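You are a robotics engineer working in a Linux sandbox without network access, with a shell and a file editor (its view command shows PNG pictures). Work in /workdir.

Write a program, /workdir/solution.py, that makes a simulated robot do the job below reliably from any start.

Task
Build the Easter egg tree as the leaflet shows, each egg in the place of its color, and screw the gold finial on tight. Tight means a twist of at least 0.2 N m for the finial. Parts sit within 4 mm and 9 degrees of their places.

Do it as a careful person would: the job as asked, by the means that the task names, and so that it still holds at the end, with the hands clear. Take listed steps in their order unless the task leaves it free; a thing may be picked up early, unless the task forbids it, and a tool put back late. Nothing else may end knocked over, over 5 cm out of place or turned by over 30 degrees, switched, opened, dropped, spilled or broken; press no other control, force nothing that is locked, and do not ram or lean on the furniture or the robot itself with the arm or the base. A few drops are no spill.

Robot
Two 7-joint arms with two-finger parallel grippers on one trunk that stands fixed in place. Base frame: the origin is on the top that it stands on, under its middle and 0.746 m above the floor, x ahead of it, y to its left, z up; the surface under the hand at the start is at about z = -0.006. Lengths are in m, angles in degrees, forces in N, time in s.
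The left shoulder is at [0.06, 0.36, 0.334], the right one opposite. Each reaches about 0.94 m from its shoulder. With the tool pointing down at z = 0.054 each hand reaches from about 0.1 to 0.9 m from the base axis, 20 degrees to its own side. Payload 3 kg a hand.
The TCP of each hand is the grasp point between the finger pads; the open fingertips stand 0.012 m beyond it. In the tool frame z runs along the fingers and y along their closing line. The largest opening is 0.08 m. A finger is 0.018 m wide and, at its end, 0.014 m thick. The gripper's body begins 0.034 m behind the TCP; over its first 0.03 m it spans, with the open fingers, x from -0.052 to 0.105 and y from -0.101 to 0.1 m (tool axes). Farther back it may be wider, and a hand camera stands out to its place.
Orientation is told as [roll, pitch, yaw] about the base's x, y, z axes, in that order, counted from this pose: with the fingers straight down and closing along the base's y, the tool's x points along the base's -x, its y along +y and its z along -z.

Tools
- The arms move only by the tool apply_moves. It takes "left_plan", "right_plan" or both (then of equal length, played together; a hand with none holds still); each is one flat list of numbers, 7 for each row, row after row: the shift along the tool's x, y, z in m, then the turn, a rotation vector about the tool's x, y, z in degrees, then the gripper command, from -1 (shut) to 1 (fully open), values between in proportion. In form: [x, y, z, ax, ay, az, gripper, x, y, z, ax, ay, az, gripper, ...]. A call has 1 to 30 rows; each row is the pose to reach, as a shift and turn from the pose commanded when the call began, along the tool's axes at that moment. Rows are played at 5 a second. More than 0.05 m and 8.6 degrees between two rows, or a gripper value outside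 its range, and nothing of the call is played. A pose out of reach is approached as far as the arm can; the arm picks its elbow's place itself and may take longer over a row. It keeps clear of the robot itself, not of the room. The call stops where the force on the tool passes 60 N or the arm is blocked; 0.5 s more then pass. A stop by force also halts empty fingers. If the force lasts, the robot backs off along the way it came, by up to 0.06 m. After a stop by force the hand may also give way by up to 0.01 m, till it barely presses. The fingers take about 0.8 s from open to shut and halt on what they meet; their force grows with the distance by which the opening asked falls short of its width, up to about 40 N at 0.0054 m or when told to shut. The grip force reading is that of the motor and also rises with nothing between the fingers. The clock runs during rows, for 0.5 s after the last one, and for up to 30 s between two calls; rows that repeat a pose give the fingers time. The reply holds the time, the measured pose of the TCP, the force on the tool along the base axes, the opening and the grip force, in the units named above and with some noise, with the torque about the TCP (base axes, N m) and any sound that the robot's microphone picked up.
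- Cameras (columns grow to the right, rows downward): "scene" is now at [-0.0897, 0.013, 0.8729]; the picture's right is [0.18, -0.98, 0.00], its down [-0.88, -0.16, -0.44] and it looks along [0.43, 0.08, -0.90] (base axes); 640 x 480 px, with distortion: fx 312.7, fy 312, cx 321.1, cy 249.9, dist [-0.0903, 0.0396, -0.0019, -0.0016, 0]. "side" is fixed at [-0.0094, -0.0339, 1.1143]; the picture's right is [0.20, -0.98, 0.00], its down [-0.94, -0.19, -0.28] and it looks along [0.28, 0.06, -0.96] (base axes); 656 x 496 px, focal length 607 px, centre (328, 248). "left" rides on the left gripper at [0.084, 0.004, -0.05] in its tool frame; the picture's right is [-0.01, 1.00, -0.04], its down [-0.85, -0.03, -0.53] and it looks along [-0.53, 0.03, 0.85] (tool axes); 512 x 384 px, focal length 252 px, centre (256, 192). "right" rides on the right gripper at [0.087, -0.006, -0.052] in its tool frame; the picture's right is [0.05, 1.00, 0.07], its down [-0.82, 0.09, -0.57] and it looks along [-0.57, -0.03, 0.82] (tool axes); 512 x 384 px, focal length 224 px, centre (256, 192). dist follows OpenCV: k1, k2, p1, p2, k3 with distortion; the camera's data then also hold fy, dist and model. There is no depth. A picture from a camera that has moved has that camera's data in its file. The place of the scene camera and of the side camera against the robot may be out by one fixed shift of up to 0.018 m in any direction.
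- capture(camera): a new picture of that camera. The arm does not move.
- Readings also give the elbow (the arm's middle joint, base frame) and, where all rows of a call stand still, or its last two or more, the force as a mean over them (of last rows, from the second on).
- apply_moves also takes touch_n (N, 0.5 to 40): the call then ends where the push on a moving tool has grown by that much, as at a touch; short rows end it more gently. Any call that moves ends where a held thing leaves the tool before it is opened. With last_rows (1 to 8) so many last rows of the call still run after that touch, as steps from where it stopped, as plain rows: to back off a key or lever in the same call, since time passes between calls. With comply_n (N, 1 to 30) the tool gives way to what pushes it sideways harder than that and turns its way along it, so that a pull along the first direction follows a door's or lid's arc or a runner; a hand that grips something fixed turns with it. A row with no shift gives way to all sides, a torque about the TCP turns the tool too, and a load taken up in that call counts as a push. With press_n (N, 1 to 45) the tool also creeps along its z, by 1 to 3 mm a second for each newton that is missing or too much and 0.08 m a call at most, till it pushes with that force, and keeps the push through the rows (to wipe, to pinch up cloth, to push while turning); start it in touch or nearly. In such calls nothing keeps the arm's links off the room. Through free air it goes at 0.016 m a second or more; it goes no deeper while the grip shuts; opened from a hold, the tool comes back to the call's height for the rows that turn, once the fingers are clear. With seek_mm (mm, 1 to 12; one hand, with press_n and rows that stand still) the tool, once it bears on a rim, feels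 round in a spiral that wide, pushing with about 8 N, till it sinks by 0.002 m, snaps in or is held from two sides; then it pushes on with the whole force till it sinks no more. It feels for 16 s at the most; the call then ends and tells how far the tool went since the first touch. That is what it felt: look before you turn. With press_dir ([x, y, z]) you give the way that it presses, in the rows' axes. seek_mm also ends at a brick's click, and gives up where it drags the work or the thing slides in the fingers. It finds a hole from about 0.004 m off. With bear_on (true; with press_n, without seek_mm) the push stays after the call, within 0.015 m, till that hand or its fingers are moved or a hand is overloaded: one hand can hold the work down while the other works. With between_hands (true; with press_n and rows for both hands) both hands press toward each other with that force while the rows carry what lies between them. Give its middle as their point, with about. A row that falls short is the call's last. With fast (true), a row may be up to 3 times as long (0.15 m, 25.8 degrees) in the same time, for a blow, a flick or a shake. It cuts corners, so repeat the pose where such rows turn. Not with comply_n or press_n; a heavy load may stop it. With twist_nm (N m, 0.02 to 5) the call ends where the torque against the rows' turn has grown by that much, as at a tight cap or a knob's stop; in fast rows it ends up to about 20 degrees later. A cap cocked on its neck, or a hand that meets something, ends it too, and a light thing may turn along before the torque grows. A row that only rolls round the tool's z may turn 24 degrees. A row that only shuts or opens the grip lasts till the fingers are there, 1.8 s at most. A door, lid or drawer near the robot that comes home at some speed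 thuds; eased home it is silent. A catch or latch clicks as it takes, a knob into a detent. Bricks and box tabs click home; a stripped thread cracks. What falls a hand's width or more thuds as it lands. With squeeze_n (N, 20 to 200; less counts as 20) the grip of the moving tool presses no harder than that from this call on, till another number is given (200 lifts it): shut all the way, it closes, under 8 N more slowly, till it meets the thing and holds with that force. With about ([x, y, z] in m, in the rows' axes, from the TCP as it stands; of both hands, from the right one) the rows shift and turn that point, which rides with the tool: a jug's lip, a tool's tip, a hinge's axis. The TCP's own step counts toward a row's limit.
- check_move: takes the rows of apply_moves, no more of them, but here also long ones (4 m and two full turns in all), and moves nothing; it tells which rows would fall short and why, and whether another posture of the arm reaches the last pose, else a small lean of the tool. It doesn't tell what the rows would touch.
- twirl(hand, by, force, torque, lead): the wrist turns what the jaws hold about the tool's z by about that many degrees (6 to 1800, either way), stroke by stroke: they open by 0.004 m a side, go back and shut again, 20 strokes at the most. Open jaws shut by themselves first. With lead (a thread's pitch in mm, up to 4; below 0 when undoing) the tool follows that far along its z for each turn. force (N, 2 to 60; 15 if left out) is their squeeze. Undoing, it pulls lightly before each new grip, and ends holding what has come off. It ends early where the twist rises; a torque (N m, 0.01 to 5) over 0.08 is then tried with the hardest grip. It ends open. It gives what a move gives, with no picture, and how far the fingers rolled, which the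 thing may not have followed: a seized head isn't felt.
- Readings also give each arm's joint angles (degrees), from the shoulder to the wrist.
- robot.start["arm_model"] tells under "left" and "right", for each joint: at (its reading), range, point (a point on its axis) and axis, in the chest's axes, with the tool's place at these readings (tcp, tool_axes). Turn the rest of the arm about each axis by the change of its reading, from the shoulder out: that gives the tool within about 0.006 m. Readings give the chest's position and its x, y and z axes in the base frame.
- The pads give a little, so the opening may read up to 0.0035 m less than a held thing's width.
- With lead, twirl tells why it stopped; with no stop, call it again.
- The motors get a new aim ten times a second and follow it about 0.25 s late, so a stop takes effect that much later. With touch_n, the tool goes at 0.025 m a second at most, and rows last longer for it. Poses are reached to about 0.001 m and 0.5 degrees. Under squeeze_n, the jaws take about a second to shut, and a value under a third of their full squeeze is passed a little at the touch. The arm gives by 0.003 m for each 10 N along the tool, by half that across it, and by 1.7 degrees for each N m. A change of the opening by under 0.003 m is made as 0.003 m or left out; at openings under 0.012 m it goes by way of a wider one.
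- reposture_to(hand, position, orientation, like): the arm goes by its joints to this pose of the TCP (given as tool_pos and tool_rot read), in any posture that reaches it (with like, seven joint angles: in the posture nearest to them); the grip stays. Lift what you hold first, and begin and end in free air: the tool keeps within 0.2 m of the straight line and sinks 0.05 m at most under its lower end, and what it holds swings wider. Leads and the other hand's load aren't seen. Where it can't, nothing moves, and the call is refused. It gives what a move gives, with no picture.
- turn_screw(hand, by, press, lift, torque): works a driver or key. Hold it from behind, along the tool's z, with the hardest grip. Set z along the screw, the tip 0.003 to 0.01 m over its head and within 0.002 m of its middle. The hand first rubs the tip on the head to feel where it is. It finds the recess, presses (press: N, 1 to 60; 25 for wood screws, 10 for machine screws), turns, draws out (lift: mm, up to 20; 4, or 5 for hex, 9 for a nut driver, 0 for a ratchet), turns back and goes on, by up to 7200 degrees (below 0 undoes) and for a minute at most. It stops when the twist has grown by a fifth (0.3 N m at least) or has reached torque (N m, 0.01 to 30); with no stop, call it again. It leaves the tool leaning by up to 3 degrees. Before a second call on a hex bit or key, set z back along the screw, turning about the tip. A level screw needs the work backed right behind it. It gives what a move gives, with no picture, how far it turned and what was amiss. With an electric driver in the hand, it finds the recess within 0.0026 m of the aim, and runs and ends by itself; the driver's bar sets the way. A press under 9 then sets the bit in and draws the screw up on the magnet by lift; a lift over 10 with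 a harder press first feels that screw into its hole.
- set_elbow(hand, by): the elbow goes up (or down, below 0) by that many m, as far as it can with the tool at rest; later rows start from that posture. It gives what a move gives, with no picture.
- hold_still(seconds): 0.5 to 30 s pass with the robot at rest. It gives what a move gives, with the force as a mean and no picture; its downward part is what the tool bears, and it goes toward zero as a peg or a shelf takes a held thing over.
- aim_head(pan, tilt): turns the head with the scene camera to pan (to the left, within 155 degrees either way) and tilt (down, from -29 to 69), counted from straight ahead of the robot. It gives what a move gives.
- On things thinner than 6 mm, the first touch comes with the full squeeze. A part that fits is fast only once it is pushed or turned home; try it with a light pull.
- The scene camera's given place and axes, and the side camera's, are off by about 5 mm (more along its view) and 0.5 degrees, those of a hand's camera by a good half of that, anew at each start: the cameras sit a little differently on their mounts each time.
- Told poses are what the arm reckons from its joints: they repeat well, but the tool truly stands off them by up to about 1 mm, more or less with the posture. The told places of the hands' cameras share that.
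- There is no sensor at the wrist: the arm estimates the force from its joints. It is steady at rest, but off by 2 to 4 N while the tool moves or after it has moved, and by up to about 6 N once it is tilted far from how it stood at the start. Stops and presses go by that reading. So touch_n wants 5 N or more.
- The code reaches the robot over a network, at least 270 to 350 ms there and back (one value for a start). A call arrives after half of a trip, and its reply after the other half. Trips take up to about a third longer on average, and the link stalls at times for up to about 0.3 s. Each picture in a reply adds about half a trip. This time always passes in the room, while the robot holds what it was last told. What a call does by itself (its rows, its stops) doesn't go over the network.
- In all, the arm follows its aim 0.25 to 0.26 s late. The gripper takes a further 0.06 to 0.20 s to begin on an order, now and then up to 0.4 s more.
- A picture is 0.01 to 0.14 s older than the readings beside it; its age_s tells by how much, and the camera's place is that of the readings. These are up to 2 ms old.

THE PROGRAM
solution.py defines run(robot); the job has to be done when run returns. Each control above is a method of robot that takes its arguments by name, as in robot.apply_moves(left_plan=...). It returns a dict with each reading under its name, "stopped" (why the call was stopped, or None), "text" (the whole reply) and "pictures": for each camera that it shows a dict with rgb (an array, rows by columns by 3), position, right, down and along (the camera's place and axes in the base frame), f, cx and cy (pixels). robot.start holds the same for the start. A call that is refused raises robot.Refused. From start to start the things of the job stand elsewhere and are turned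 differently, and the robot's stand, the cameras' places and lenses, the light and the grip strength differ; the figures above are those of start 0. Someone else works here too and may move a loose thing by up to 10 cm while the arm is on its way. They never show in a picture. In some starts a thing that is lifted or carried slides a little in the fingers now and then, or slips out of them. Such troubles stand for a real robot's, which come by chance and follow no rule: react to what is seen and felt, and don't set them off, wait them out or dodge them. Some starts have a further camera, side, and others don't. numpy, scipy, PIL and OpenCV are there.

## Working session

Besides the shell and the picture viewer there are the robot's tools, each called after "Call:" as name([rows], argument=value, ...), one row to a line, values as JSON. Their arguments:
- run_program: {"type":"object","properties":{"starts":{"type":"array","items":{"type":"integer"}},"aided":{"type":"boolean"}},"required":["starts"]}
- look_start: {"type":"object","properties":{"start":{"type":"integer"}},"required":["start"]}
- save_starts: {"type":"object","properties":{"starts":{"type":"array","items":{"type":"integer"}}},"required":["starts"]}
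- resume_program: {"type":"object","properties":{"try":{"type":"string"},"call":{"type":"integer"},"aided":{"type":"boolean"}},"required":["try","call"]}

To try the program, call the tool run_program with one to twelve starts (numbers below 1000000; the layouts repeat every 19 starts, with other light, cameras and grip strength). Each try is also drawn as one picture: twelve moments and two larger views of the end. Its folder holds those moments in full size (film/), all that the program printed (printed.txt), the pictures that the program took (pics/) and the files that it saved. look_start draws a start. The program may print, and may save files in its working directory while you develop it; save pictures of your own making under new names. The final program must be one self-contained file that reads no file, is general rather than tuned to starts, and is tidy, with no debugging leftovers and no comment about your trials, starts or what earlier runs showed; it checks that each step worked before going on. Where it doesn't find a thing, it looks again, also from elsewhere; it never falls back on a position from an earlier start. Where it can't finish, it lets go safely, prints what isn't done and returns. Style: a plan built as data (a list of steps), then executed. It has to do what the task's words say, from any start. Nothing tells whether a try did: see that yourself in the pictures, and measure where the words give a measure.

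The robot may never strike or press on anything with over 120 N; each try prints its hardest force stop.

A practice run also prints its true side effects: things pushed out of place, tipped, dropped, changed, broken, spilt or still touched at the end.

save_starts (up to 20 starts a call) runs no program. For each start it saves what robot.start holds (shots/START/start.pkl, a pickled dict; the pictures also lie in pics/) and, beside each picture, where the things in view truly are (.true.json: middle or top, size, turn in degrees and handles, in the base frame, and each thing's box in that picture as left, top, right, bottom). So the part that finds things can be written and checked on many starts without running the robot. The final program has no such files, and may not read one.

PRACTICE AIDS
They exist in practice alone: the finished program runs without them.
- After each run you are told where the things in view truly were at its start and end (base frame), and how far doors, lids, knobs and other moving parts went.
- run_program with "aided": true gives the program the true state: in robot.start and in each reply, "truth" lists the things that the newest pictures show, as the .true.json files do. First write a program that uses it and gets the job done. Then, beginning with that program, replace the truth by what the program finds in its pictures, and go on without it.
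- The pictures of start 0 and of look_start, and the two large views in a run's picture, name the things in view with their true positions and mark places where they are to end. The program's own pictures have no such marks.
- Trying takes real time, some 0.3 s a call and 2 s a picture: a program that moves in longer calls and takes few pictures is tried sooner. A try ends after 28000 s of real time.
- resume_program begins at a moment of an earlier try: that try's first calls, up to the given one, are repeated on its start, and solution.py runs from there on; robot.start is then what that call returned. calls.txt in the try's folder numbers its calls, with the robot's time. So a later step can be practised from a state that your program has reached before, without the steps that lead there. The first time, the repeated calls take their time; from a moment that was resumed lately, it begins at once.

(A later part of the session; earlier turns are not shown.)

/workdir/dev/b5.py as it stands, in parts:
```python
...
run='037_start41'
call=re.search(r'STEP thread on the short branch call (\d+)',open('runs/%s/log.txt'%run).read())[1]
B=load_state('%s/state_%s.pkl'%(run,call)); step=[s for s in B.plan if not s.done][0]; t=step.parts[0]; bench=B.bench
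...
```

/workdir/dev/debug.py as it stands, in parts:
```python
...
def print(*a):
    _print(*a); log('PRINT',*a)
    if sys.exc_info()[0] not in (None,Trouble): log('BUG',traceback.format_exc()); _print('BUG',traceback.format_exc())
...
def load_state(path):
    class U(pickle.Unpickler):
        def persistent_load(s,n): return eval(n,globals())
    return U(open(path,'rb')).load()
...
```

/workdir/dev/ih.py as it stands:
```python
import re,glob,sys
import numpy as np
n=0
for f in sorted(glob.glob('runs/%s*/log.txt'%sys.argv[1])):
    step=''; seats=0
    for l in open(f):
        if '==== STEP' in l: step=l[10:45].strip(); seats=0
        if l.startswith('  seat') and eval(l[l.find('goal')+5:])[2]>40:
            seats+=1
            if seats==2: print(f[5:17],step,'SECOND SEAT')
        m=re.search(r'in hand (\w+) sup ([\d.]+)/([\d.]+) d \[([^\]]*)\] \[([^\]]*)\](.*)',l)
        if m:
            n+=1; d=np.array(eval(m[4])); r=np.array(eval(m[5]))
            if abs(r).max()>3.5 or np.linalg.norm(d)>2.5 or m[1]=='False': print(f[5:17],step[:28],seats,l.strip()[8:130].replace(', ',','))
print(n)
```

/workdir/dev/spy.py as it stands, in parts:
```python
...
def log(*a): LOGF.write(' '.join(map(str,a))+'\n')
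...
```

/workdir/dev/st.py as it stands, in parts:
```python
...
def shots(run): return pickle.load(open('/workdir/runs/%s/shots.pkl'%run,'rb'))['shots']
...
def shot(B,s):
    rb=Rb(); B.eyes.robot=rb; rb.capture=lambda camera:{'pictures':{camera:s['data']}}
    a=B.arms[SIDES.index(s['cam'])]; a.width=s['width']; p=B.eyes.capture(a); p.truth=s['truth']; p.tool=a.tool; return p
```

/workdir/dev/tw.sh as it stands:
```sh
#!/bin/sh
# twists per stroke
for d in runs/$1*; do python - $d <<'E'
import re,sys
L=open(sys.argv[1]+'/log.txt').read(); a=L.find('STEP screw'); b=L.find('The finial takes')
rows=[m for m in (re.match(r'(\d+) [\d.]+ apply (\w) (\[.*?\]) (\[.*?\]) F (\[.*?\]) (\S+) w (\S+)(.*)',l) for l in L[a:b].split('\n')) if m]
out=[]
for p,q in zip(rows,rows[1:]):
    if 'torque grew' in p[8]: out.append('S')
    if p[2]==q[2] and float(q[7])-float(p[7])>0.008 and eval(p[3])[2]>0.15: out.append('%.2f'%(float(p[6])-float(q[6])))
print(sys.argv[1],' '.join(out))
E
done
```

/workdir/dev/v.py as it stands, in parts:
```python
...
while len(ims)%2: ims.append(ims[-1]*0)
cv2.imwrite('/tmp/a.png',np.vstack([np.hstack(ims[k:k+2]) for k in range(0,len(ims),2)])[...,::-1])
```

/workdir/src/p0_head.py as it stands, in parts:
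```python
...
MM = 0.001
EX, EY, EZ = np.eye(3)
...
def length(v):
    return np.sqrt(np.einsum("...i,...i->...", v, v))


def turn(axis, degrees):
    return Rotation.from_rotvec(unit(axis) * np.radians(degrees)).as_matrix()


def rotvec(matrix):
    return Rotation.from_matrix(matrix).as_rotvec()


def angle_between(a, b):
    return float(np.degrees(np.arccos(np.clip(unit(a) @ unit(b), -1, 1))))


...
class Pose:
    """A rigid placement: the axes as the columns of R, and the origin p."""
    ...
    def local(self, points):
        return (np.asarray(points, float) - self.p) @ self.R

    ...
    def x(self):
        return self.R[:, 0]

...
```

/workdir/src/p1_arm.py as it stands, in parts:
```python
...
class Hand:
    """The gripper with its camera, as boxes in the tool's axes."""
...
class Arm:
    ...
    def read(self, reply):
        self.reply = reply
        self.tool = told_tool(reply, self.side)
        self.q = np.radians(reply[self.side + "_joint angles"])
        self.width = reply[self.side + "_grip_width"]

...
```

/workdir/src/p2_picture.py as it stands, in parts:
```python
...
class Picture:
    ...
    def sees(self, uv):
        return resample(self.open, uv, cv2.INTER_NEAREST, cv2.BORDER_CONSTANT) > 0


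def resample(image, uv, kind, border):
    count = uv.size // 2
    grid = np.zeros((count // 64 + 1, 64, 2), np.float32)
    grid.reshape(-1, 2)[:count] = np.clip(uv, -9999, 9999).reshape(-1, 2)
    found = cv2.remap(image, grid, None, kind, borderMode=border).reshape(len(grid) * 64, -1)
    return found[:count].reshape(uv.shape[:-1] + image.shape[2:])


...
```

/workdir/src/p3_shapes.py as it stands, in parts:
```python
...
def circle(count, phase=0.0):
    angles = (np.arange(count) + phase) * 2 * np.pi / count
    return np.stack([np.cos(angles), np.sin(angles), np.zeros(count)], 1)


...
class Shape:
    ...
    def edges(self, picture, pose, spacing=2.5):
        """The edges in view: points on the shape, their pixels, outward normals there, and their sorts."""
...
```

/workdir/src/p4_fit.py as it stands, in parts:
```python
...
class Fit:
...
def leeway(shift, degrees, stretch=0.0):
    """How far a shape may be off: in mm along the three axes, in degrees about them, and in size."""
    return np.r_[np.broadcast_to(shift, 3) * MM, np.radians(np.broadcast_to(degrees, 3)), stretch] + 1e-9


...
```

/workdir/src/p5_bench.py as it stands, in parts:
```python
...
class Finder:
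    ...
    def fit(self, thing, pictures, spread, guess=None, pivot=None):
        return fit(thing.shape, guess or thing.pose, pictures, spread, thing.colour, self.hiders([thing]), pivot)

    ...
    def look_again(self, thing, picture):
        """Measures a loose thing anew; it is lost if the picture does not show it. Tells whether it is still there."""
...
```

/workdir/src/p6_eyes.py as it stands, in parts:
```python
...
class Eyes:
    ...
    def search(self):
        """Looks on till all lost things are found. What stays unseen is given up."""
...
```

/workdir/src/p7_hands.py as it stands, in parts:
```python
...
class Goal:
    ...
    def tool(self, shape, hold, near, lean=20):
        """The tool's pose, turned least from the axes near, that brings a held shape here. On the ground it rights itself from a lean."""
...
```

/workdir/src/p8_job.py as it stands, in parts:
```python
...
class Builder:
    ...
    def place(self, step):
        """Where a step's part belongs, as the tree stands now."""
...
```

```bash
cd /workdir && for f in runs/03[5-9]*/log.txt; do awk -v f=$f '/to_take.*branch.*tilt -3/ && !/long branch/ {n=0; want=$2; on=1; printf "\n%s %s:", substr(f,6,12), $2} on && /fit .* branch/ && $2==want {printf " | %s n%s d %s%s%s", $5,$7,$9,$10,$11; n++; if(n==2) on=0}' $f; done; echo; cat > /tmp/o.py <<'E'
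from dev.st import *
B=load_state('039_start62/state_222.pkl'); S=shots('039_start62')
t=[x for x in B.bench.things if x.name=='short branch'][0]
print(t.pose.p, rotvec(t.pose.R)*57.3, t.pose.z)
ims=[]
for ks in (63,64),(70,71):
    for k in ks:
        p=shot(B,S[k]); before=t.pose
        print('cam',p.pose.p, before.local(p.pose.p))
        f=B.finder.fit(t,[p],leeway((3,3,0.8),1))
        im=np.array(S[k]['data']['rgb']).copy()
        im=cv2.resize(im,None,fx=2,fy=2)
        for pose,c in (before,(255,0,0)),(f.pose,(0,255,0)):
            _,uv,_,_=t.shape.edges(p,pose)
            for u,v in uv: cv2.circle(im,(int(2*u+.5),int(2*v+.5)),1,c,-1)
        ims.append(im[150:700,250:750]); print(f.support)
        if f.support>.38: t.pose=f.pose
cv2.imwrite('/tmp/a.png',np.vstack([np.hstack(ims[:2]),np.hstack(ims[2:])])[...,::-1])
E
PYTHONPATH=. python /tmp/o.py
```

```text
035_start4/l shortest: | 0.72 n168 d [0.3,-0.5,-0.0] | 0.53 n85 d [0.3,-1.0,0.2]
035_start5/l short: | 0.70 n160 d [0.1,1.3,-0.1] | 0.34 n131 d [-4.1,-1.2,0.4]
035_start5/l shortest: | 0.74 n129 d [-0.4,-0.2,-0.4] | 0.61 n72 d [-0.0,-0.4,-0.1]
035_start7/l shortest: | 0.69 n150 d [-0.7,-0.5,-0.0] | 0.50 n68 d [0.2,0.3,0.0]
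036_start21/ short: | 0.72 n182 d [0.5,0.6,-0.8] | 0.61 n122 d [0.2,-0.0,0.3]
036_start23/ shortest: | 0.74 n146 d [-0.9,-0.9,0.1] | 0.43 n97 d [3.4,3.7,0.2]
036_start24/ short: | 0.64 n150 d [0.0,0.7,-0.5] | 0.27 n101 d [4.7,0.8,0.6]
036_start24/ shortest: | 0.72 n142 d [0.1,-0.6,-0.4] | 0.57 n83 d [0.1,-0.1,0.3]
037_start23/ shortest: | 0.73 n146 d [-1.0,-0.6,0.1] | 0.47 n82 d [0.2,-0.6,0.2]
037_start39/ short: | 0.74 n146 d [0.2,-0.3,-0.2] | 0.55 n91 d [0.4,-0.0,0.4]
037_start42/ shortest: | 0.73 n147 d [-0.5,-0.6,0.4] | 0.53 n79 d [-0.1,-0.3,-0.2]
038_start43/ short: | 0.72 n167 d [-0.7,0.6,-0.1] | 0.37 n126 d [4.5,0.1,0.5]
038_start44/ shortest: | 0.73 n152 d [-0.0,-0.9,-0.1] | 0.48 n86 d [-1.1,0.2,0.1]
038_start45/ shortest: | 0.62 n164 d [0.5,0.4,-0.3] | 0.45 n96 d [-1.5,-0.3,0.1]
038_start46/ short: | 0.73 n160 d [-0.7,-2.0,0.5] | 0.61 n115 d [0.3,0.6,0.3]
038_start61/ shortest: | 0.70 n166 d [-0.2,0.4,0.1] | 0.49 n93 d [0.3,-1.7,-0.0]
039_start62/ short: | 0.74 n158 d [0.5,1.3,0.2] | 0.33 n105 d [2.2,-0.6,0.2]
039_start62/ short: | 0.72 n160 d [0.3,2.0,-0.5] | 0.28 n133 d [4.3,-0.7,0.3]
039_start62/ short: | 0.73 n159 d [0.8,1.6,-0.1] | 0.30 n101 d [3.8,0.7,-0.0]
039_start62/ short: | 0.73 n160 d [-0.0,2.0,-0.3] | 0.28 n133 d [4.7,-1.0,0.4]Traceback (most recent call last):
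  File "/tmp/o.py", line 1, in <module>
    from dev.st import *
  File "/workdir/dev/st.py", line 3, in <module>
    for f in sorted(glob.glob('/workdir/src/p*.py')): exec(compile(open(f).read(),f,'exec'))
                                                      ~~~~^^^^^^^^^^^^^^^^^^^^^^^^^^^^^^^^^^
  File "/workdir/src/p0_head.py", line 8, in <module>
    import cv2
ModuleNotFoundError: No module named 'cv2'
```

View /tmp/a.png

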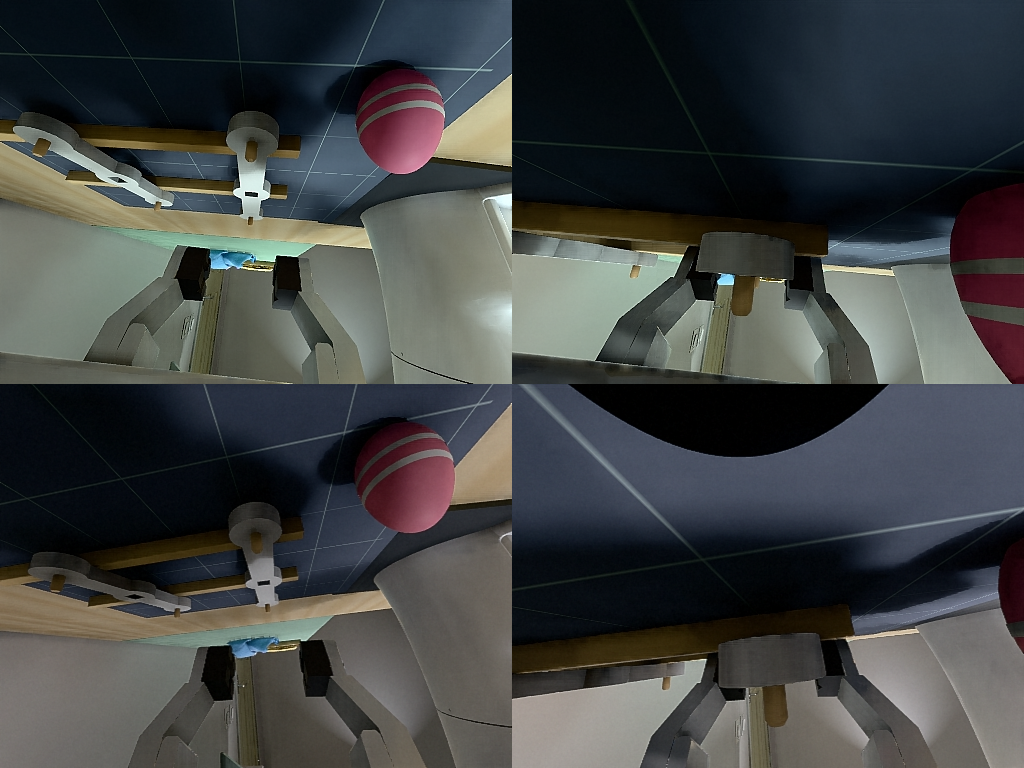

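```bash
cd /workdir && cp /tmp/o.py dev/o.py && python -m dev.o
```

```text
[0.265 0.301 0.018] [ 0.323  0.339 93.124] [0.007 0.    1.   ]
cam [0.27  0.139 0.085] [-0.162  0.005  0.067]
0.7428284973110603
cam [0.268 0.167 0.023] [-0.135  0.005  0.005]
0.32637948118044185
cam [0.271 0.145 0.08 ] [-0.158  0.004  0.062]
0.7297475997660338
cam [0.268 0.174 0.018] [-0.129  0.005  0.001]
0.30580091627854633
```

View /tmp/a.png

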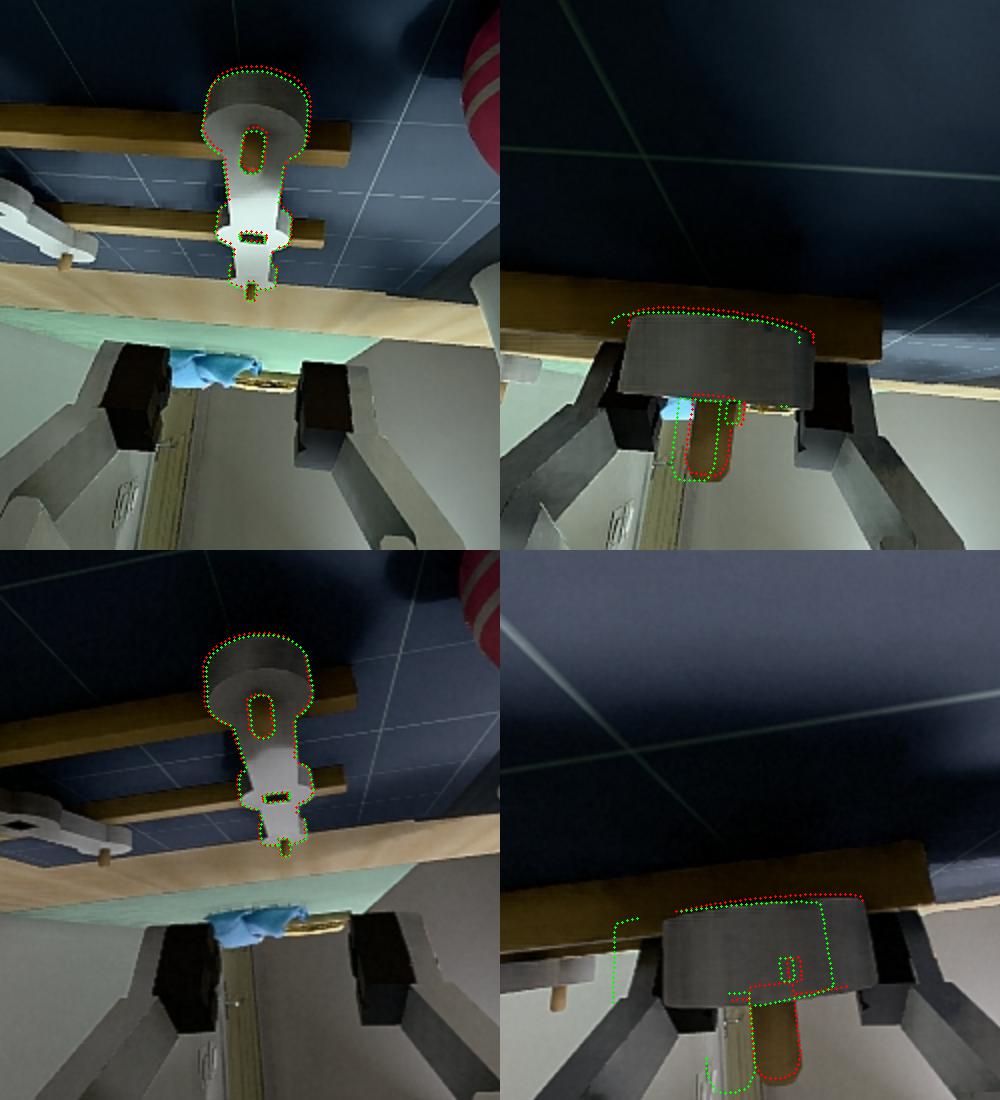

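```bash
cd /workdir && sed -n 1,75p src/p2_picture.py && grep -n "cover(\|\.sees(\|\.mask\|\.valid" src/*.py && grep -n "def fingers" -A14 src/p1_arm.py
```

```text
# ---------------------------------------------------------------- pictures

class Picture:
    """A picture as from a pinhole camera, with that camera's place."""

    def __init__(self, data, pose, name):
        self.pose, self.name, self.f = pose, name, data["f"]
        self.centre = np.array([data["cx"], data["cy"]]) - 0.5
        self.rgb = np.asarray(data["rgb"], np.float32)
        if np.any(data.get("dist", 0)):
            lens, pinhole = (np.array([[self.f, 0, self.centre[0]], [0, fy, self.centre[1]], [0, 0, 1]])
                             for fy in (data["fy"], self.f))
            self.rgb = cv2.undistort(self.rgb, lens, np.array(data["dist"]), None, pinhole)
        self.white = np.full(3, 255, np.float32)
        self.open = np.zeros(self.rgb.shape[:2], np.uint8)
        self.open[3:-3, 3:-3] = 1

    def project(self, points):
        local = self.pose.local(points)
        return self.centre + self.f * local[..., :2] / np.maximum(local[..., 2:], 1e-4)

    def cover(self, corners):
        """Marks what lies behind a convex body as not seen."""
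        if len(corners):
            hull = cv2.convexHull(np.clip(self.project(corners), -9999, 9999).round().astype(np.int32))
            cv2.fillConvexPoly(self.open, hull, 0)
            cv2.polylines(self.open, [hull], True, 0, 5)

    def sample(self, uv):
        return resample(self.rgb, uv, cv2.INTER_LINEAR, cv2.BORDER_REPLICATE)

    def sees(self, uv):
        return resample(self.open, uv, cv2.INTER_NEAREST, cv2.BORDER_CONSTANT) > 0


def resample(image, uv, kind, border):
    count = uv.size // 2
    grid = np.zeros((count // 64 + 1, 64, 2), np.float32)
    grid.reshape(-1, 2)[:count] = np.clip(uv, -9999, 9999).reshape(-1, 2)
    found = cv2.remap(image, grid, None, kind, borderMode=border).reshape(len(grid) * 64, -1)
    return found[:count].reshape(uv.shape[:-1] + image.shape[2:])


def lattice(pose, low, high, cell):
    """Points in a pose's x-y plane; the first index runs along x."""
    x, y = np.meshgrid(np.arange(low[0], high[0], cell), np.arange(low[1], high[1], cell), indexing="ij")
    return pose(np.stack([x, y, np.zeros_like(x)], -1))


def blend(pictures, points):
    """The median colour of each point over the pictures, white being 1, and how many of them see it."""
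    layers = []
    for picture in pictures:
        uv = picture.project(points)
        layers.append(np.where(picture.sees(uv)[..., None], picture.sample(uv) / picture.white, 9).astype(np.float32))
    layers = np.sort(layers, axis=0)
    count = (layers[..., :1] < 9).sum(0, keepdims=True)
    middle = sum(np.take_along_axis(layers, np.maximum(k, 0) // 2, 0)[0] for k in (count - 1, count)) / 2
    return middle * (count[0] > 0), count[0, ..., 0]


def paper_white(pictures, points):
    """The colour that the pictures give to the paper at these points."""
    colours, count = blend(pictures, points)
    colours = colours[(count > 0) & (colours.max(-1) < 0.96) & (colours.min(-1) > 0.2)]
    if len(colours) < 20:
        return pictures[0].white
    return pictures[0].white * np.median(colours / colours.mean(1, keepdims=True), axis=0)


def edge_grain(picture):
    """The direction of the edge at each pixel, as the cosine and sine of twice its angle; zero where there is none."""
    rgb = cv2.GaussianBlur(picture.rgb / picture.white, (0, 0), 0.7)
    across, down = (cv2.Sobel(rgb, -1, *order) / 8 for order in ((1, 0), (0, 1)))
src/p2_picture.py:23:    def cover(self, corners):
src/p2_picture.py:56:        layers.append(np.where(picture.sees(uv)[..., None], picture.sample(uv) / picture.white, 9).astype(np.float32))
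src/p2_picture.py:86:        seen = picture.sees(uv) & (length(local) < 0.55)
src/p2_picture.py:126:        spots, looks = sift.detectAndCompute(flat, picture.sees(uv).astype(np.uint8))
src/p3_shapes.py:71:            keep = picture.sees(uv)
src/p4_fit.py:29:        found.append((picture.sample(uv) / picture.white)[picture.sees(uv)])
src/p5_bench.py:105:                 if picture.sees(picture.project(point))[0] and not hidden_by(hiders, picture.pose.p, point)[0]]
src/p5_bench.py:271:            picture.cover(points[picture.pose.local(points)[:, 2] > 0.01])
src/p6_eyes.py:39:            picture.cover(tool(box.corners))
205:    def fingers(opening):
206-        shapes = ((0.009, 0, 0.0145, -0.007, 0.012), (0.009, 0.003, 0.02, -0.017, -0.007),
207-                  (0.0105, 0.009, 0.028, -0.034, -0.017))
208-        return [Box((-wide, sign * (opening / 2 + inner), back), (wide, sign * (opening / 2 + outer), front))
209-                for wide, inner, outer, back, front in shapes for sign in (-1, 1)]
210-
211-    @staticmethod
212-    def gap(boxes, R, p, obstacles, reach):
213-        """Clearance of these boxes at each of the tool's poses."""
214-        corners = np.vstack([box.corners for box in boxes])
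215-        gap = box_gap(obstacles.boxes, p[:, None] + corners @ R.transpose(0, 2, 1)).min(1)
216-        balls = obstacles.near(p, reach)
217-        offsets = balls[:, :3] - p[:, None]
218-        pose, ball = np.nonzero(length(offsets) - balls[:, 3] < reach)
219-        if len(pose):
```

```bash
cd /workdir && for r in 035_start5 036_start24 038_start43 036_start23 038_start45; do echo == $r; awk '/to_take.*branch.*tilt -3/ && !/long branch/ {on=1} on && /in hand|PRINT|to_take|==== done/ {print} /==== done/ {on=0}' runs/$r/log.txt | sed 's/, /,/g' | cut -c1-150; done
```

```text
== 035_start5
  to_take short branch  (5.42,'right',[267.6,268.6,27.5],'tilt -30') 0.2s
PRINT To thread on the short branch: the short branch is not where it was.
  to_take short branch  (6.59,'right',[269.6,230.7,22.8],'tilt -0') 0.1s
    in hand True sup 0.77/0.85 d [-0.3,-0.7,-0.3] [2.0,-0.1,0.4] ERR [0.4,1.8,-0.6] tilt 2/3 yaw -84.0/96.0 0.2s
    in hand True sup 0.84/0.86 d [0.2,-0.1,0.0] [0.2,0.1,0.1] ERR [0.6,1.8,0.0] tilt 2/3 yaw -84.1/96.0 0.2s
==== done thread on the short branch 54s ERR [1.0,0.3,-0.7] tilt 0/0 yaw -79.6/100.0
  to_take shortest branch  (6.23,'left',[363.8,327.4,27.8],'tilt -30') 0.1s
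    in hand True sup 0.86/0.89 d [0.1,0.0,-0.5] [0.0,-0.2,0.1] ERR [0.1,-0.9,0.0] tilt 0/0 yaw -173.8/6.0 0.2s
    in hand True sup 0.87/0.88 d [-0.1,0.0,-0.1] [-0.0,-0.2,0.0] ERR [-0.0,-0.2,-0.3] tilt 0/0 yaw -173.8/6.0 0.3s
==== done thread on the shortest branch 37s ERR [-0.4,0.0,-0.4] tilt 0/0 yaw 6.5/6.0
== 036_start24
  to_take short branch  (5.09,'right',[267.3,268.9,27.4],'tilt -30') 0.2s
PRINT To thread on the short branch: the short branch is not where it was.
  to_take short branch  (6.47,'right',[269.1,231.0,20.2],'tilt -0') 0.2s
    in hand True sup 0.84/0.86 d [-0.1,0.2,0.4] [0.3,0.1,0.3] ERR [-0.5,0.3,-0.1] tilt 0/1 yaw -83.9/96.0 0.3s
    in hand True sup 0.85/0.86 d [0.0,0.0,-0.0] [0.1,0.0,-0.0] ERR [0.2,1.4,-0.5] tilt 0/1 yaw -83.9/96.0 0.3s
==== done thread on the short branch 53s ERR [1.2,0.1,-1.0] tilt 0/0 yaw -82.7/97.0
  to_take shortest branch  (6.28,'left',[363.4,327.9,27.7],'tilt -30') 0.2s
    in hand True sup 0.86/0.88 d [-0.6,0.1,0.2] [0.0,-0.2,0.1] ERR [-0.2,0.9,0.4] tilt 0/0 yaw -173.8/6.0 0.2s
    in hand True sup 0.84/0.88 d [-0.3,-0.0,0.1] [-0.0,-0.1,-0.0] ERR [-0.1,0.8,0.4] tilt 0/0 yaw -173.7/6.0 0.3s
==== done thread on the shortest branch 50s ERR [-0.4,0.7,-0.5] tilt 0/0 yaw 8.8/9.0
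== 038_start43
  to_take short branch  (5.45,'right',[267.1,269.7,26.6],'tilt -30') 0.2s
PRINT To thread on the short branch: the short branch is not where it was.
  to_take short branch  (5.78,'right',[267.6,255.8,30.5],'tilt -21') 0.2s
    in hand True sup 0.85/0.85 d [0.2,-0.4,0.2] [0.0,0.1,-0.0] ERR [-0.1,1.2,-0.9] tilt 0/0 yaw -83.7/96.0 0.3s
    in hand True sup 0.86/0.86 d [-0.0,-0.1,0.0] [0.0,-0.0,0.0] ERR [-0.1,1.8,-0.6] tilt 0/0 yaw -83.7/96.0 0.3s
    in hand True sup 0.84/0.85 d [0.1,-0.0,-0.0] [-0.1,0.0,0.1] ERR [-0.9,1.4,-0.2] tilt 0/0 yaw -83.7/96.0 0.3s
    in hand True sup 0.70/0.73 d [-0.1,0.1,-0.2] [-0.0,-0.2,-0.0] ERR [-0.2,1.6,-0.5] tilt 1/1 yaw -83.6/96.0 0.3s
==== done thread on the short branch 57s ERR [-0.5,1.8,-0.9] tilt 0/0 yaw -83.8/96.0
== 036_start23
  to_take shortest branch  (3.25,'left',[403.9,360.2,20.5],'tilt -30') 0.1s
    in hand True sup 0.70/0.89 d [-9.1,0.3,-1.8] [-0.1,-5.4,-0.1] ERR [-3.7,-1.0,5.1] tilt 5/1 yaw 6.6/-174.0 0.2s
    in hand True sup 0.79/0.82 d [0.4,0.2,0.4] [-0.0,0.5,-0.2] ERR [-4.2,-0.6,5.3] tilt 5/1 yaw 6.8/-174.0 0.2s
    in hand True sup 0.82/0.84 d [0.3,0.1,-0.0] [-0.1,0.1,-0.2] ERR [-4.3,-1.2,4.0] tilt 0/5 yaw 6.4/-174.0 0.2s
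    in hand True sup 0.76/0.81 d [-0.3,0.1,-0.1] [0.0,-0.2,-0.1] ERR [-4.3,-0.7,4.2] tilt 0/5 yaw 6.4/-174.0 0.3s
    in hand True sup 0.77/0.88 d [4.4,-0.6,1.2] [0.4,1.5,0.1] ERR [-1.6,-0.6,0.2] tilt 2/2 yaw 6.0/-174.0 0.2s
    in hand True sup 0.81/0.85 d [0.3,-0.0,-0.0] [0.1,0.1,0.0] ERR [-0.7,-0.0,-0.7] tilt 2/2 yaw 5.9/-174.0 0.2s
    in hand True sup 0.85/0.87 d [0.1,-0.0,-0.0] [0.0,0.0,-0.1] ERR [-0.5,0.4,0.3] tilt 0/1 yaw 6.2/-174.0 0.2s
    in hand True sup 0.83/0.84 d [0.1,0.0,-0.0] [0.1,0.0,-0.0] ERR [-1.1,-0.3,-0.3] tilt 0/1 yaw 6.1/-174.0 0.3s
==== done thread on the shortest branch 80s ERR [-1.0,-0.0,-0.8] tilt 0/0 yaw 6.0/-174.0
== 038_start45
  to_take shortest branch  (2.97,'left',[413.6,244.3,24.3],'tilt -30') 0.2s
    in hand True sup 0.59/0.85 d [-6.4,0.2,-5.0] [-0.6,-6.6,0.2] ERR [-2.3,0.9,8.0] tilt 7/1 yaw 175.5/-4.0 0.6s
    in hand True sup 0.69/0.86 d [4.3,-0.0,1.2] [-0.0,3.1,0.2] ERR [1.5,-0.2,4.5] tilt 4/1 yaw 175.5/-4.0 0.4s
    in hand True sup 0.88/0.88 d [0.1,0.0,-0.1] [-0.1,-0.1,0.1] ERR [1.4,-0.1,5.1] tilt 0/4 yaw 176.0/-3.0 0.3s
    in hand True sup 0.77/0.84 d [-0.8,0.1,3.2] [-0.3,0.3,0.0] ERR [-1.6,0.2,0.7] tilt 0/1 yaw 175.9/-4.0 0.3s
    in hand True sup 0.74/0.79 d [1.0,0.1,-0.1] [0.2,0.4,0.0] ERR [-0.4,0.2,0.5] tilt 1/1 yaw 175.9/-4.0 0.3s
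    in hand True sup 0.85/0.86 d [0.4,-0.0,0.2] [-0.0,0.3,-0.0] ERR [0.3,-0.6,0.1] tilt 0/1 yaw 175.9/-4.0 0.4s
    in hand True sup 0.83/0.88 d [0.5,0.0,0.2] [-0.1,0.3,0.1] ERR [-0.5,-0.4,-0.7] tilt 0/0 yaw 175.3/-4.0 0.3s
==== done thread on the shortest branch 75s ERR [-1.0,-0.0,0.2] tilt 0/0 yaw -3.7/-4.0
```

```bash
cd /workdir && grep -n "\.open\b" src/*.py; cat > dev/o2.py <<'E'
from dev.st import *
import re
for d in sorted(glob.glob('runs/03[5-9]*')):
    run=d[5:]; L=open(d+'/log.txt').read().split('\n'); S=None
    for i,l in enumerate(L):
        m=re.match(r'==== STEP thread on the (\w+) branch call (\d+)',l)
        if not m: continue
        tk=next(x for x in L[i:] if 'to_take' in x); tilt=int(re.search(r'tilt (-?\d+)',tk).group(1))
        if tilt>int(sys.argv[1]): continue
        caps=[int(x.split('#')[1]) for x in L[i:i+60] if ' capture ' in x][:2]
        S=S or shots(run); B=load_state('%s/state_%s.pkl'%(run,m.group(2)))
        for a in B.arms: a.hand=Hand(a.told_mount,a.side)
        t=[x for x in B.bench.things if x.name==m.group(1)+' branch'][0]; out=''
        for k in caps:
            p=shot(B,S[k]); b=t.pose; ok=B.finder.look_again(t,p); t.state='loose'
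            f=B.finder.fit(t,[p],leeway(0.01,0.01))
            u=[u for u in p.truth if u['name']==t.name]
            out+=' | %s %.2f d %s'%(ok,f.support,np.round((t.pose.p-b.p)*1e3,1))+(' err %s'%np.round((t.pose.p-u[0]['centre'])[:2]*1e3,1) if u else '')
        print(run,t.name,tilt,'el %.0f'%(90-angle_between(p.pose.p-t.pose.p,EZ)),out,flush=True)
E
python -m dev.o2 -25
```

```text
src/p2_picture.py:16:        self.open = np.zeros(self.rgb.shape[:2], np.uint8)
src/p2_picture.py:17:        self.open[3:-3, 3:-3] = 1
src/p2_picture.py:27:            cv2.fillConvexPoly(self.open, hull, 0)
src/p2_picture.py:28:            cv2.polylines(self.open, [hull], True, 0, 5)
src/p2_picture.py:34:        return resample(self.open, uv, cv2.INTER_NEAREST, cv2.BORDER_CONSTANT) > 0
src/p2_picture.py:78:    return cv2.GaussianBlur(np.dstack([xx - yy, 2 * xy]) / full[..., None], (0, 0), 0.8) * picture.open[..., None]
035_start4 shortest branch -30 el 2  | True 0.72 d [ 0.3 -0.5 -0. ] err [ 1.8 -0.8] | True 0.52 d [ 0.3 -1.   0.2] err [ 2.1 -1.8]
035_start5 short branch -30 el 2  | True 0.70 d [ 0.1  1.3 -0.1] err [0.8 0.9] | False 0.16 d [0. 0. 0.] err [0.8 0.9]
035_start5 shortest branch -30 el 4  | True 0.75 d [-0.4 -0.2 -0.4] err [ 0.1 -0.5] | True 0.62 d [-0.  -0.4 -0.1] err [ 0.1 -0.9]
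035_start7 short branch -25 el 9  | True 0.68 d [-0.7  1.  -0.3] err [-0.3  0. ] | True 0.53 d [-0.   0.3  0.3] err [-0.3  0.3]
035_start7 shortest branch -30 el 2  | True 0.69 d [-0.7 -0.5 -0. ] err [-0.2 -1. ] | True 0.50 d [0.2 0.3 0. ] err [-0.  -0.6]
036_start21 short branch -30 el 4  | True 0.72 d [ 0.5  0.6 -0.8] err [-0.3  0.5] | True 0.61 d [ 0.2 -0.   0.3] err [-0.1  0.5]
036_start23 shortest branch -30 el 1  | True 0.74 d [-0.9 -0.9  0.1] err [-0.2 -1. ] | True 0.43 d [3.4 3.7 0.2] err [3.2 2.6]
036_start24 short branch -30 el 2  | True 0.64 d [ 0.   0.7 -0.5] err [0.5 0.5] | False 0.17 d [0. 0. 0.] err [0.5 0.5]
036_start24 shortest branch -30 el 3  | True 0.72 d [ 0.1 -0.6 -0.4] err [ 0.  -0.5] | True 0.58 d [ 0.1 -0.1  0.3] err [ 0.1 -0.6]
036_start26 short branch -25 el 10  | True 0.65 d [ 0.4 -0.1 -0.2] err [-0.1 -0.5] | True 0.52 d [ 0.3  0.3 -0.3] err [ 0.2 -0.3]
037_start23 shortest branch -30 el 2  | True 0.73 d [-1.  -0.6  0.1] err [-0.3 -0.9] | True 0.46 d [ 0.2 -0.6  0.2] err [-0.1 -1.5]
037_start39 short branch -30 el 4  | True 0.74 d [ 0.2 -0.3 -0.2] err [-0.5 -0.2] | True 0.55 d [ 0.4 -0.   0.4] err [-0.2 -0.2]
037_start42 shortest branch -30 el 3  | True 0.73 d [-0.5 -0.6  0.4] err [-0.1 -1.5] | True 0.54 d [-0.1 -0.3 -0.2] err [-0.2 -1.8]
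038_start43 short branch -30 el 1  | True 0.72 d [-0.7  0.6 -0.1] err [-0.5  1.3] | False 0.17 d [0. 0. 0.] err [-0.5  1.3]
038_start44 shortest branch -30 el 2  | True 0.73 d [-0.  -0.9 -0.1] err [-0.2 -0.7] | True 0.48 d [-1.1  0.2  0.1] err [-1.4 -0.5]
038_start45 shortest branch -30 el 1  | True 0.62 d [ 0.5  0.4 -0.3] err [0.4 0.8] | True 0.44 d [-1.5 -0.3  0.1] err [-1.1  0.6]
038_start46 short branch -30 el 4  | True 0.73 d [-0.7 -2.   0.5] err [ 0.3 -1.4] | True 0.62 d [0.3 0.6 0.3] err [ 0.5 -0.7]
038_start61 shortest branch -30 el 1  | True 0.71 d [-0.2  0.4  0.1] err [0.1 0.4] | True 0.48 d [ 0.3 -1.7 -0. ] err [ 0.5 -1.3]
039_start62 short branch -30 el 2  | True 0.74 d [0.5 1.3 0.2] err [1.  0.2] | False 0.15 d [0. 0. 0.] err [1.  0.2]
```

```bash
cd /workdir && grep -c "self.depths = np.zeros" src/p2_picture.py; cp -r src /tmp/src_039 2>/dev/null; python - <<'E'
from dev.ed import sub
sub('''        self.open = np.zeros(self.rgb.shape[:2], np.uint8)
        self.open[3:-3, 3:-3] = 1
''','''        self.depths = np.zeros(self.rgb.shape[:2], np.float32)  # how far each pixel has a free view
        self.depths[3:-3, 3:-3] = self.FAR
''')
sub('''    """A picture as from a pinhole camera, with that camera's place."""

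''','''    """A picture as from a pinhole camera, with that camera's place."""

    FAR = 9.0

''')
sub('''            cv2.fillConvexPoly(self.open, hull, 0)
            cv2.polylines(self.open, [hull], True, 0, 5)
''','''            inside = cv2.polylines(cv2.fillConvexPoly(np.zeros(self.depths.shape, np.uint8), hull, 1), [hull], True, 1, 5) > 0
            self.depths[inside] = np.minimum(self.depths[inside], self.pose.local(corners)[:, 2].min())
''')
sub('''    def sees(self, uv):
        return resample(self.open, uv, cv2.INTER_NEAREST, cv2.BORDER_CONSTANT) > 0
''','''    def sees(self, uv, depth=FAR):
        return resample(self.depths, uv, cv2.INTER_NEAREST, cv2.BORDER_CONSTANT) >= depth
''')
sub('* picture.open[..., None]','* (picture.depths == picture.FAR)[..., None]')
sub('''            keep = picture.sees(uv)
''','''            keep = picture.sees(uv, np.abs(seen(points)[:, 2]) + 5 * MM)
''')
E
python -m dev.o2 -25
```

```text
0
035_start4 shortest branch -30 el 2  | True 0.72 d [ 0.3 -0.5 -0. ] err [ 1.8 -0.8] | True 0.63 d [ 0.2 -0.1  0.2] err [ 2.  -0.8]
035_start5 short branch -30 el 2  | True 0.70 d [ 0.1  1.3 -0.1] err [0.8 0.9] | True 0.59 d [-0.  -0.1  0.3] err [0.8 0.7]
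035_start5 shortest branch -30 el 4  | True 0.75 d [-0.4 -0.2 -0.4] err [ 0.1 -0.5] | True 0.67 d [-0.1 -0.2 -0.1] err [-0.  -0.7]
035_start7 short branch -25 el 9  | True 0.68 d [-0.7  1.  -0.3] err [-0.3  0. ] | True 0.61 d [-0.1  0.2  0.3] err [-0.3  0.2]
035_start7 shortest branch -30 el 2  | True 0.69 d [-0.7 -0.5 -0. ] err [-0.2 -1. ] | True 0.65 d [0.3 0.3 0.1] err [ 0.1 -0.7]
036_start21 short branch -30 el 4  | True 0.72 d [ 0.5  0.6 -0.8] err [-0.3  0.5] | True 0.64 d [ 0.3 -0.1  0.2] err [-0.   0.4]
036_start23 shortest branch -30 el 1  | True 0.74 d [-0.9 -0.9  0.1] err [-0.2 -1. ] | True 0.57 d [-0.1 -0.1  0.3] err [-0.4 -1.1]
036_start24 short branch -30 el 2  | True 0.64 d [ 0.   0.7 -0.5] err [0.5 0.5] | True 0.54 d [-0.1 -0.4 -0.1] err [0.4 0.2]
036_start24 shortest branch -30 el 3  | True 0.72 d [ 0.1 -0.6 -0.4] err [ 0.  -0.5] | True 0.65 d [ 0.1 -0.   0.3] err [ 0.1 -0.5]
036_start26 short branch -25 el 10  | True 0.65 d [ 0.4 -0.1 -0.2] err [-0.1 -0.5] | True 0.57 d [ 0.4  0.1 -0.3] err [ 0.3 -0.5]
037_start23 shortest branch -30 el 2  | True 0.73 d [-1.  -0.6  0.1] err [-0.3 -0.9] | True 0.59 d [ 0.1 -0.3  0.1] err [-0.2 -1.1]
037_start39 short branch -30 el 4  | True 0.74 d [ 0.2 -0.3 -0.2] err [-0.5 -0.2] | True 0.60 d [0.4 0.1 0.3] err [-0.1 -0.1]
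037_start42 shortest branch -30 el 3  | True 0.73 d [-0.5 -0.6  0.4] err [-0.1 -1.5] | True 0.65 d [-0.1 -0.1 -0.2] err [-0.2 -1.6]
038_start43 short branch -30 el 0  | True 0.72 d [-0.7  0.6 -0.1] err [-0.5  1.3] | True 0.56 d [ 0.5 -0.3  0.4] err [-0.  1.]
038_start44 shortest branch -30 el 1  | True 0.73 d [-0.  -0.9 -0.1] err [-0.2 -0.7] | True 0.61 d [0.3 0.1 0.2] err [ 0.1 -0.6]
038_start45 shortest branch -30 el 1  | True 0.62 d [ 0.5  0.4 -0.3] err [0.4 0.8] | True 0.58 d [-0.  -0.4  0. ] err [0.3 0.5]
038_start46 short branch -30 el 4  | True 0.73 d [-0.7 -2.   0.5] err [ 0.3 -1.4] | True 0.63 d [0.3 0.5 0.3] err [ 0.6 -0.8]
038_start61 shortest branch -30 el 1  | True 0.71 d [-0.2  0.4  0.1] err [0.1 0.4] | True 0.57 d [-0.1 -0.5  0.1] err [ 0.1 -0.1]
039_start62 short branch -30 el 2  | True 0.74 d [0.5 1.3 0.2] err [1.  0.2] | True 0.60 d [-0.4 -0.4  0.4] err [ 0.6 -0.1]
```

```bash
cd /workdir && python - <<'E'
from dev.ed import sub
sub('''        found = self.fit(thing, [picture], leeway((3, 3, 0.8), degrees))
''','''        found = max((self.fit(thing, [picture], leeway((mm, mm, 0.8), degrees)) for mm in (3, 1)), key=Fit.evidence)
''')
E
python -m dev.o2 10 | awk '{print}' | sed 's/  */ /g' > /tmp/new.txt; wc -l /tmp/new.txt; grep -c False /tmp/new.txt; grep False /tmp/new.txt; awk -F'|' '{split($3,a," "); print a[2], $0}' /tmp/new.txt | sort -n | head -12
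cat > dev/o3.py <<'E'
from dev.st import *
B=load_state('039_start62/state_222.pkl'); S=shots('039_start62')
for k in 64,71:
    s=dict(S[k]); s['width']=0.028; p=shot(B,s); import copy; q=copy.copy(p); q.depths=p.depths*(p.depths==p.FAR)
    for shape in B.bench.kit.egg,B.bench.kit.bead,B.bench.kit.finial:
        out=[]
        for pitch in range(0,360,30):
            pose=p.tool@Pose(turn(EY,pitch),(0,0,0.002))@Pose(p=-shape.waist*EZ)
            out.append('%d/%d'%(len(shape.edges(p,pose)[0]),len(shape.edges(q,pose)[0])))
        print(shape.kind,*out)
E
python -m dev.o3
```

```text
122 /tmp/new.txt
0
0.44 036_start25 short branch -20 el 9 | True 0.68 d [ 0.2 -0.4 -0.1] err [-0.8 -0.6] | True 0.44 d [ 0. 0.5 -0.3] err [-0.8 -0.1]
0.48 037_start38 short branch -20 el 10 | True 0.70 d [-0.8 0.4 0.1] err [-0.3 -0. ] | True 0.48 d [ 0.2 0.6 -0.2] err [-0.1 0.6]
0.50 038_start61 short branch -20 el 10 | True 0.73 d [ 0.2 -0.5 0.3] err [-0. -0.1] | True 0.50 d [-0. 0.7 -0.3] err [-0.1 0.5]
0.51 038_start45 short branch -15 el 15 | True 0.63 d [-0. -1. 0.7] err [-0.3 -1. ] | True 0.51 d [-0.3 0.3 -0.3] err [-0.6 -0.8]
0.51 039_start58 short branch -20 el 11 | True 0.70 d [ 0.3 0.3 -0.3] err [-0.4 0.1] | True 0.51 d [-0.1 0.2 0.3] err [-0.5 0.3]
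0.52 035_start19 short branch -20 el 11 | True 0.68 d [-0.2 -0.9 0.5] err [-0.3 -1.2] | True 0.52 d [ 0.3 0.7 -0.6] err [-0. -0.4]
0.52 037_start38 shortest branch -20 el 9 | True 0.64 d [-0.3 0.7 -0.3] err [-0.2 0.1] | True 0.52 d [-0.2 0.2 -0.1] err [-0.4 0.4]
0.53 036_start23 short branch -20 el 10 | True 0.76 d [ 0.4 0.1 -0.5] err [0.7 0.4] | True 0.53 d [-0.1 0. -0. ] err [0.6 0.5]
0.53 037_start23 short branch -20 el 9 | True 0.76 d [ 0.4 0.3 -0.9] err [0.9 0.5] | True 0.53 d [-0.2 0.1 0.1] err [0.7 0.6]
0.53 037_start42 short branch -20 el 9 | True 0.75 d [ 1.1 0.5 -0.4] err [1.3 0.1] | True 0.53 d [-0.1 0.4 0.2] err [1.1 0.5]
0.54 036_start24 short branch -30 el 2 | True 0.64 d [ 0.1 0.5 -0.5] err [0.5 0.4] | True 0.54 d [-0. -0.2 -0.1] err [0.5 0.2]
0.54 039_start63 short branch -20 el 10 | True 0.75 d [-0.5 0.6 0.2] err [-0.2 0.7] | True 0.54 d [-0.1 0.1 0. ] err [-0.3 0.8]
egg 102/102 94/94 93/93 81/81 50/50 82/82 97/97 96/96 103/103 75/75 62/62 74/74
bead 77/77 52/52 77/77 76/76 75/75 75/75 77/77 52/52 77/77 76/76 75/75 75/75
finial 80/80 68/68 65/65 57/57 51/51 57/57 64/64 65/65 74/74 69/69 67/65 75/75
egg 106/106 97/97 97/97 80/80 54/54 89/89 103/103 99/99 106/106 72/72 66/66 81/81
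bead 80/80 55/55 80/80 78/78 77/77 78/78 80/80 55/55 80/80 78/78 77/77 78/78
finial 69/69 74/74 69/69 60/60 54/54 62/62 71/71 70/70 77/77 73/73 70/68 80/80
```

```bash
cd /workdir && python - <<'E'
from dev.ed import sub
sub('''        if found.support > self.SURE:
            thing.pose = found.pose
        else:
            thing.state = "lost"
        return thing.state == "loose"
''','''        overlooked_before = thing.missed_at is not None and length(thing.pose.p - thing.missed_at) < 4 * MM
        if found.support > self.SURE:
            thing.pose = found.pose
        elif not overlooked_before or found.support < self.SURE / 2:
            thing.state, thing.missed_at = "lost", thing.pose.p
        return thing.state == "loose"
''')
sub('''    state: str = "lost"  # or "loose", "held", "built", "gone"
''','''    state: str = "lost"  # or "loose", "held", "built", "gone"
    missed_at: np.ndarray = None  # where a close look last failed to show it
''')
E
for r in 57 58 59 60 63; do echo == $r; grep -E "PRINT|BUG" runs/039_start$r/log.txt | cut -c1-150; done; dev/tw.sh 039 | cut -c1-200 | head -40; python dev/ih.py 039 | cut -c1-170 | head -40
```

```text
== 57
PRINT The finial takes 0.49 N m after 5.3 turns.
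PRINT The tree is built and its finial is tight.
PRINT wall 1624 robot 1484 calls 728 rss 447
== 58
PRINT The finial takes 0.43 N m after 4.5 turns.
PRINT The tree is built and its finial is tight.
PRINT wall 1519 robot 1378 calls 664 rss 362
== 59
PRINT The finial takes 0.59 N m after 6.0 turns.
PRINT The tree is built and its finial is tight.
PRINT wall 1997 robot 1846 calls 737 rss 356
== 60
PRINT The finial takes 0.57 N m after 4.8 turns.
PRINT The tree is built and its finial is tight.
PRINT wall 1614 robot 1415 calls 713 rss 411
== 63
PRINT The finial takes 0.55 N m after 6.5 turns.
PRINT The tree is built and its finial is tight.
PRINT wall 2029 robot 1805 calls 746 rss 365
runs/039_start57 0.03 0.01 0.02 0.02 -0.02 -0.01 0.20 0.26 0.28 0.34 0.49
runs/039_start58 0.02 -0.01 -0.03 0.06 0.00 S 0.37 0.39 0.43
runs/039_start59 -0.02 0.02 -0.01 -0.02 -0.03 -0.02 -0.02 0.33 0.38 0.37 0.30 0.59
runs/039_start60 -0.05 0.01 -0.02 -0.01 -0.03 0.00 S 0.17 0.20 0.20 0.37 0.40 0.38 0.57
runs/039_start62 
runs/039_start63 -0.14 0.02 -0.04 -0.01 0.05 0.00 -0.12 -0.01 S 0.35 0.37 0.35 0.55
039_start57/ thread on the longest branch 0 True sup 0.55/0.83 d [1.8,0.3,6.2] [-0.5,4.5,-0.0] ERR [-0.3,0.6,-0.4] tilt 4/4 yaw 91.9/92.0 0.4s
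039_start58/ thread a bead on the long br 1 True sup 0.44/0.52 d [0.9,-0.0,-0.5] [0.8,-3.9,0.0] ERR [0.1,0.4,0.7] tilt 4/1 0.1s
039_start58/ set the green egg on the sho 0 True sup 0.55/0.70 d [2.8,-0.3,0.4] [0.9,1.1,4.8] ERR [-0.7,0.0,0.5] tilt 101/101 0.2s
039_start59/ thread on the shortest branc 0 True sup 0.45/0.77 d [3.8,0.2,9.6] [-1.3,8.3,0.3] ERR [-0.4,0.3,0.7] tilt 8/9 yaw -178.2/2.0 0.3s
039_start62/ thread a bead on the long br 0 True sup 0.46/0.66 d [-0.0,-0.2,0.5] [0.1,-11.9,0.2] ERR [-0.2,0.1,-0.5] tilt 12/11 0.2s
039_start63/ thread a bead on the longest 1 True sup 0.42/0.51 d [0.4,0.0,-0.2] [-0.1,-4.2,0.2] ERR [-0.3,0.6,0.7] tilt 4/0 0.2s
039_start63/ screw the finial on tight call 292 SECOND SEAT
316
```

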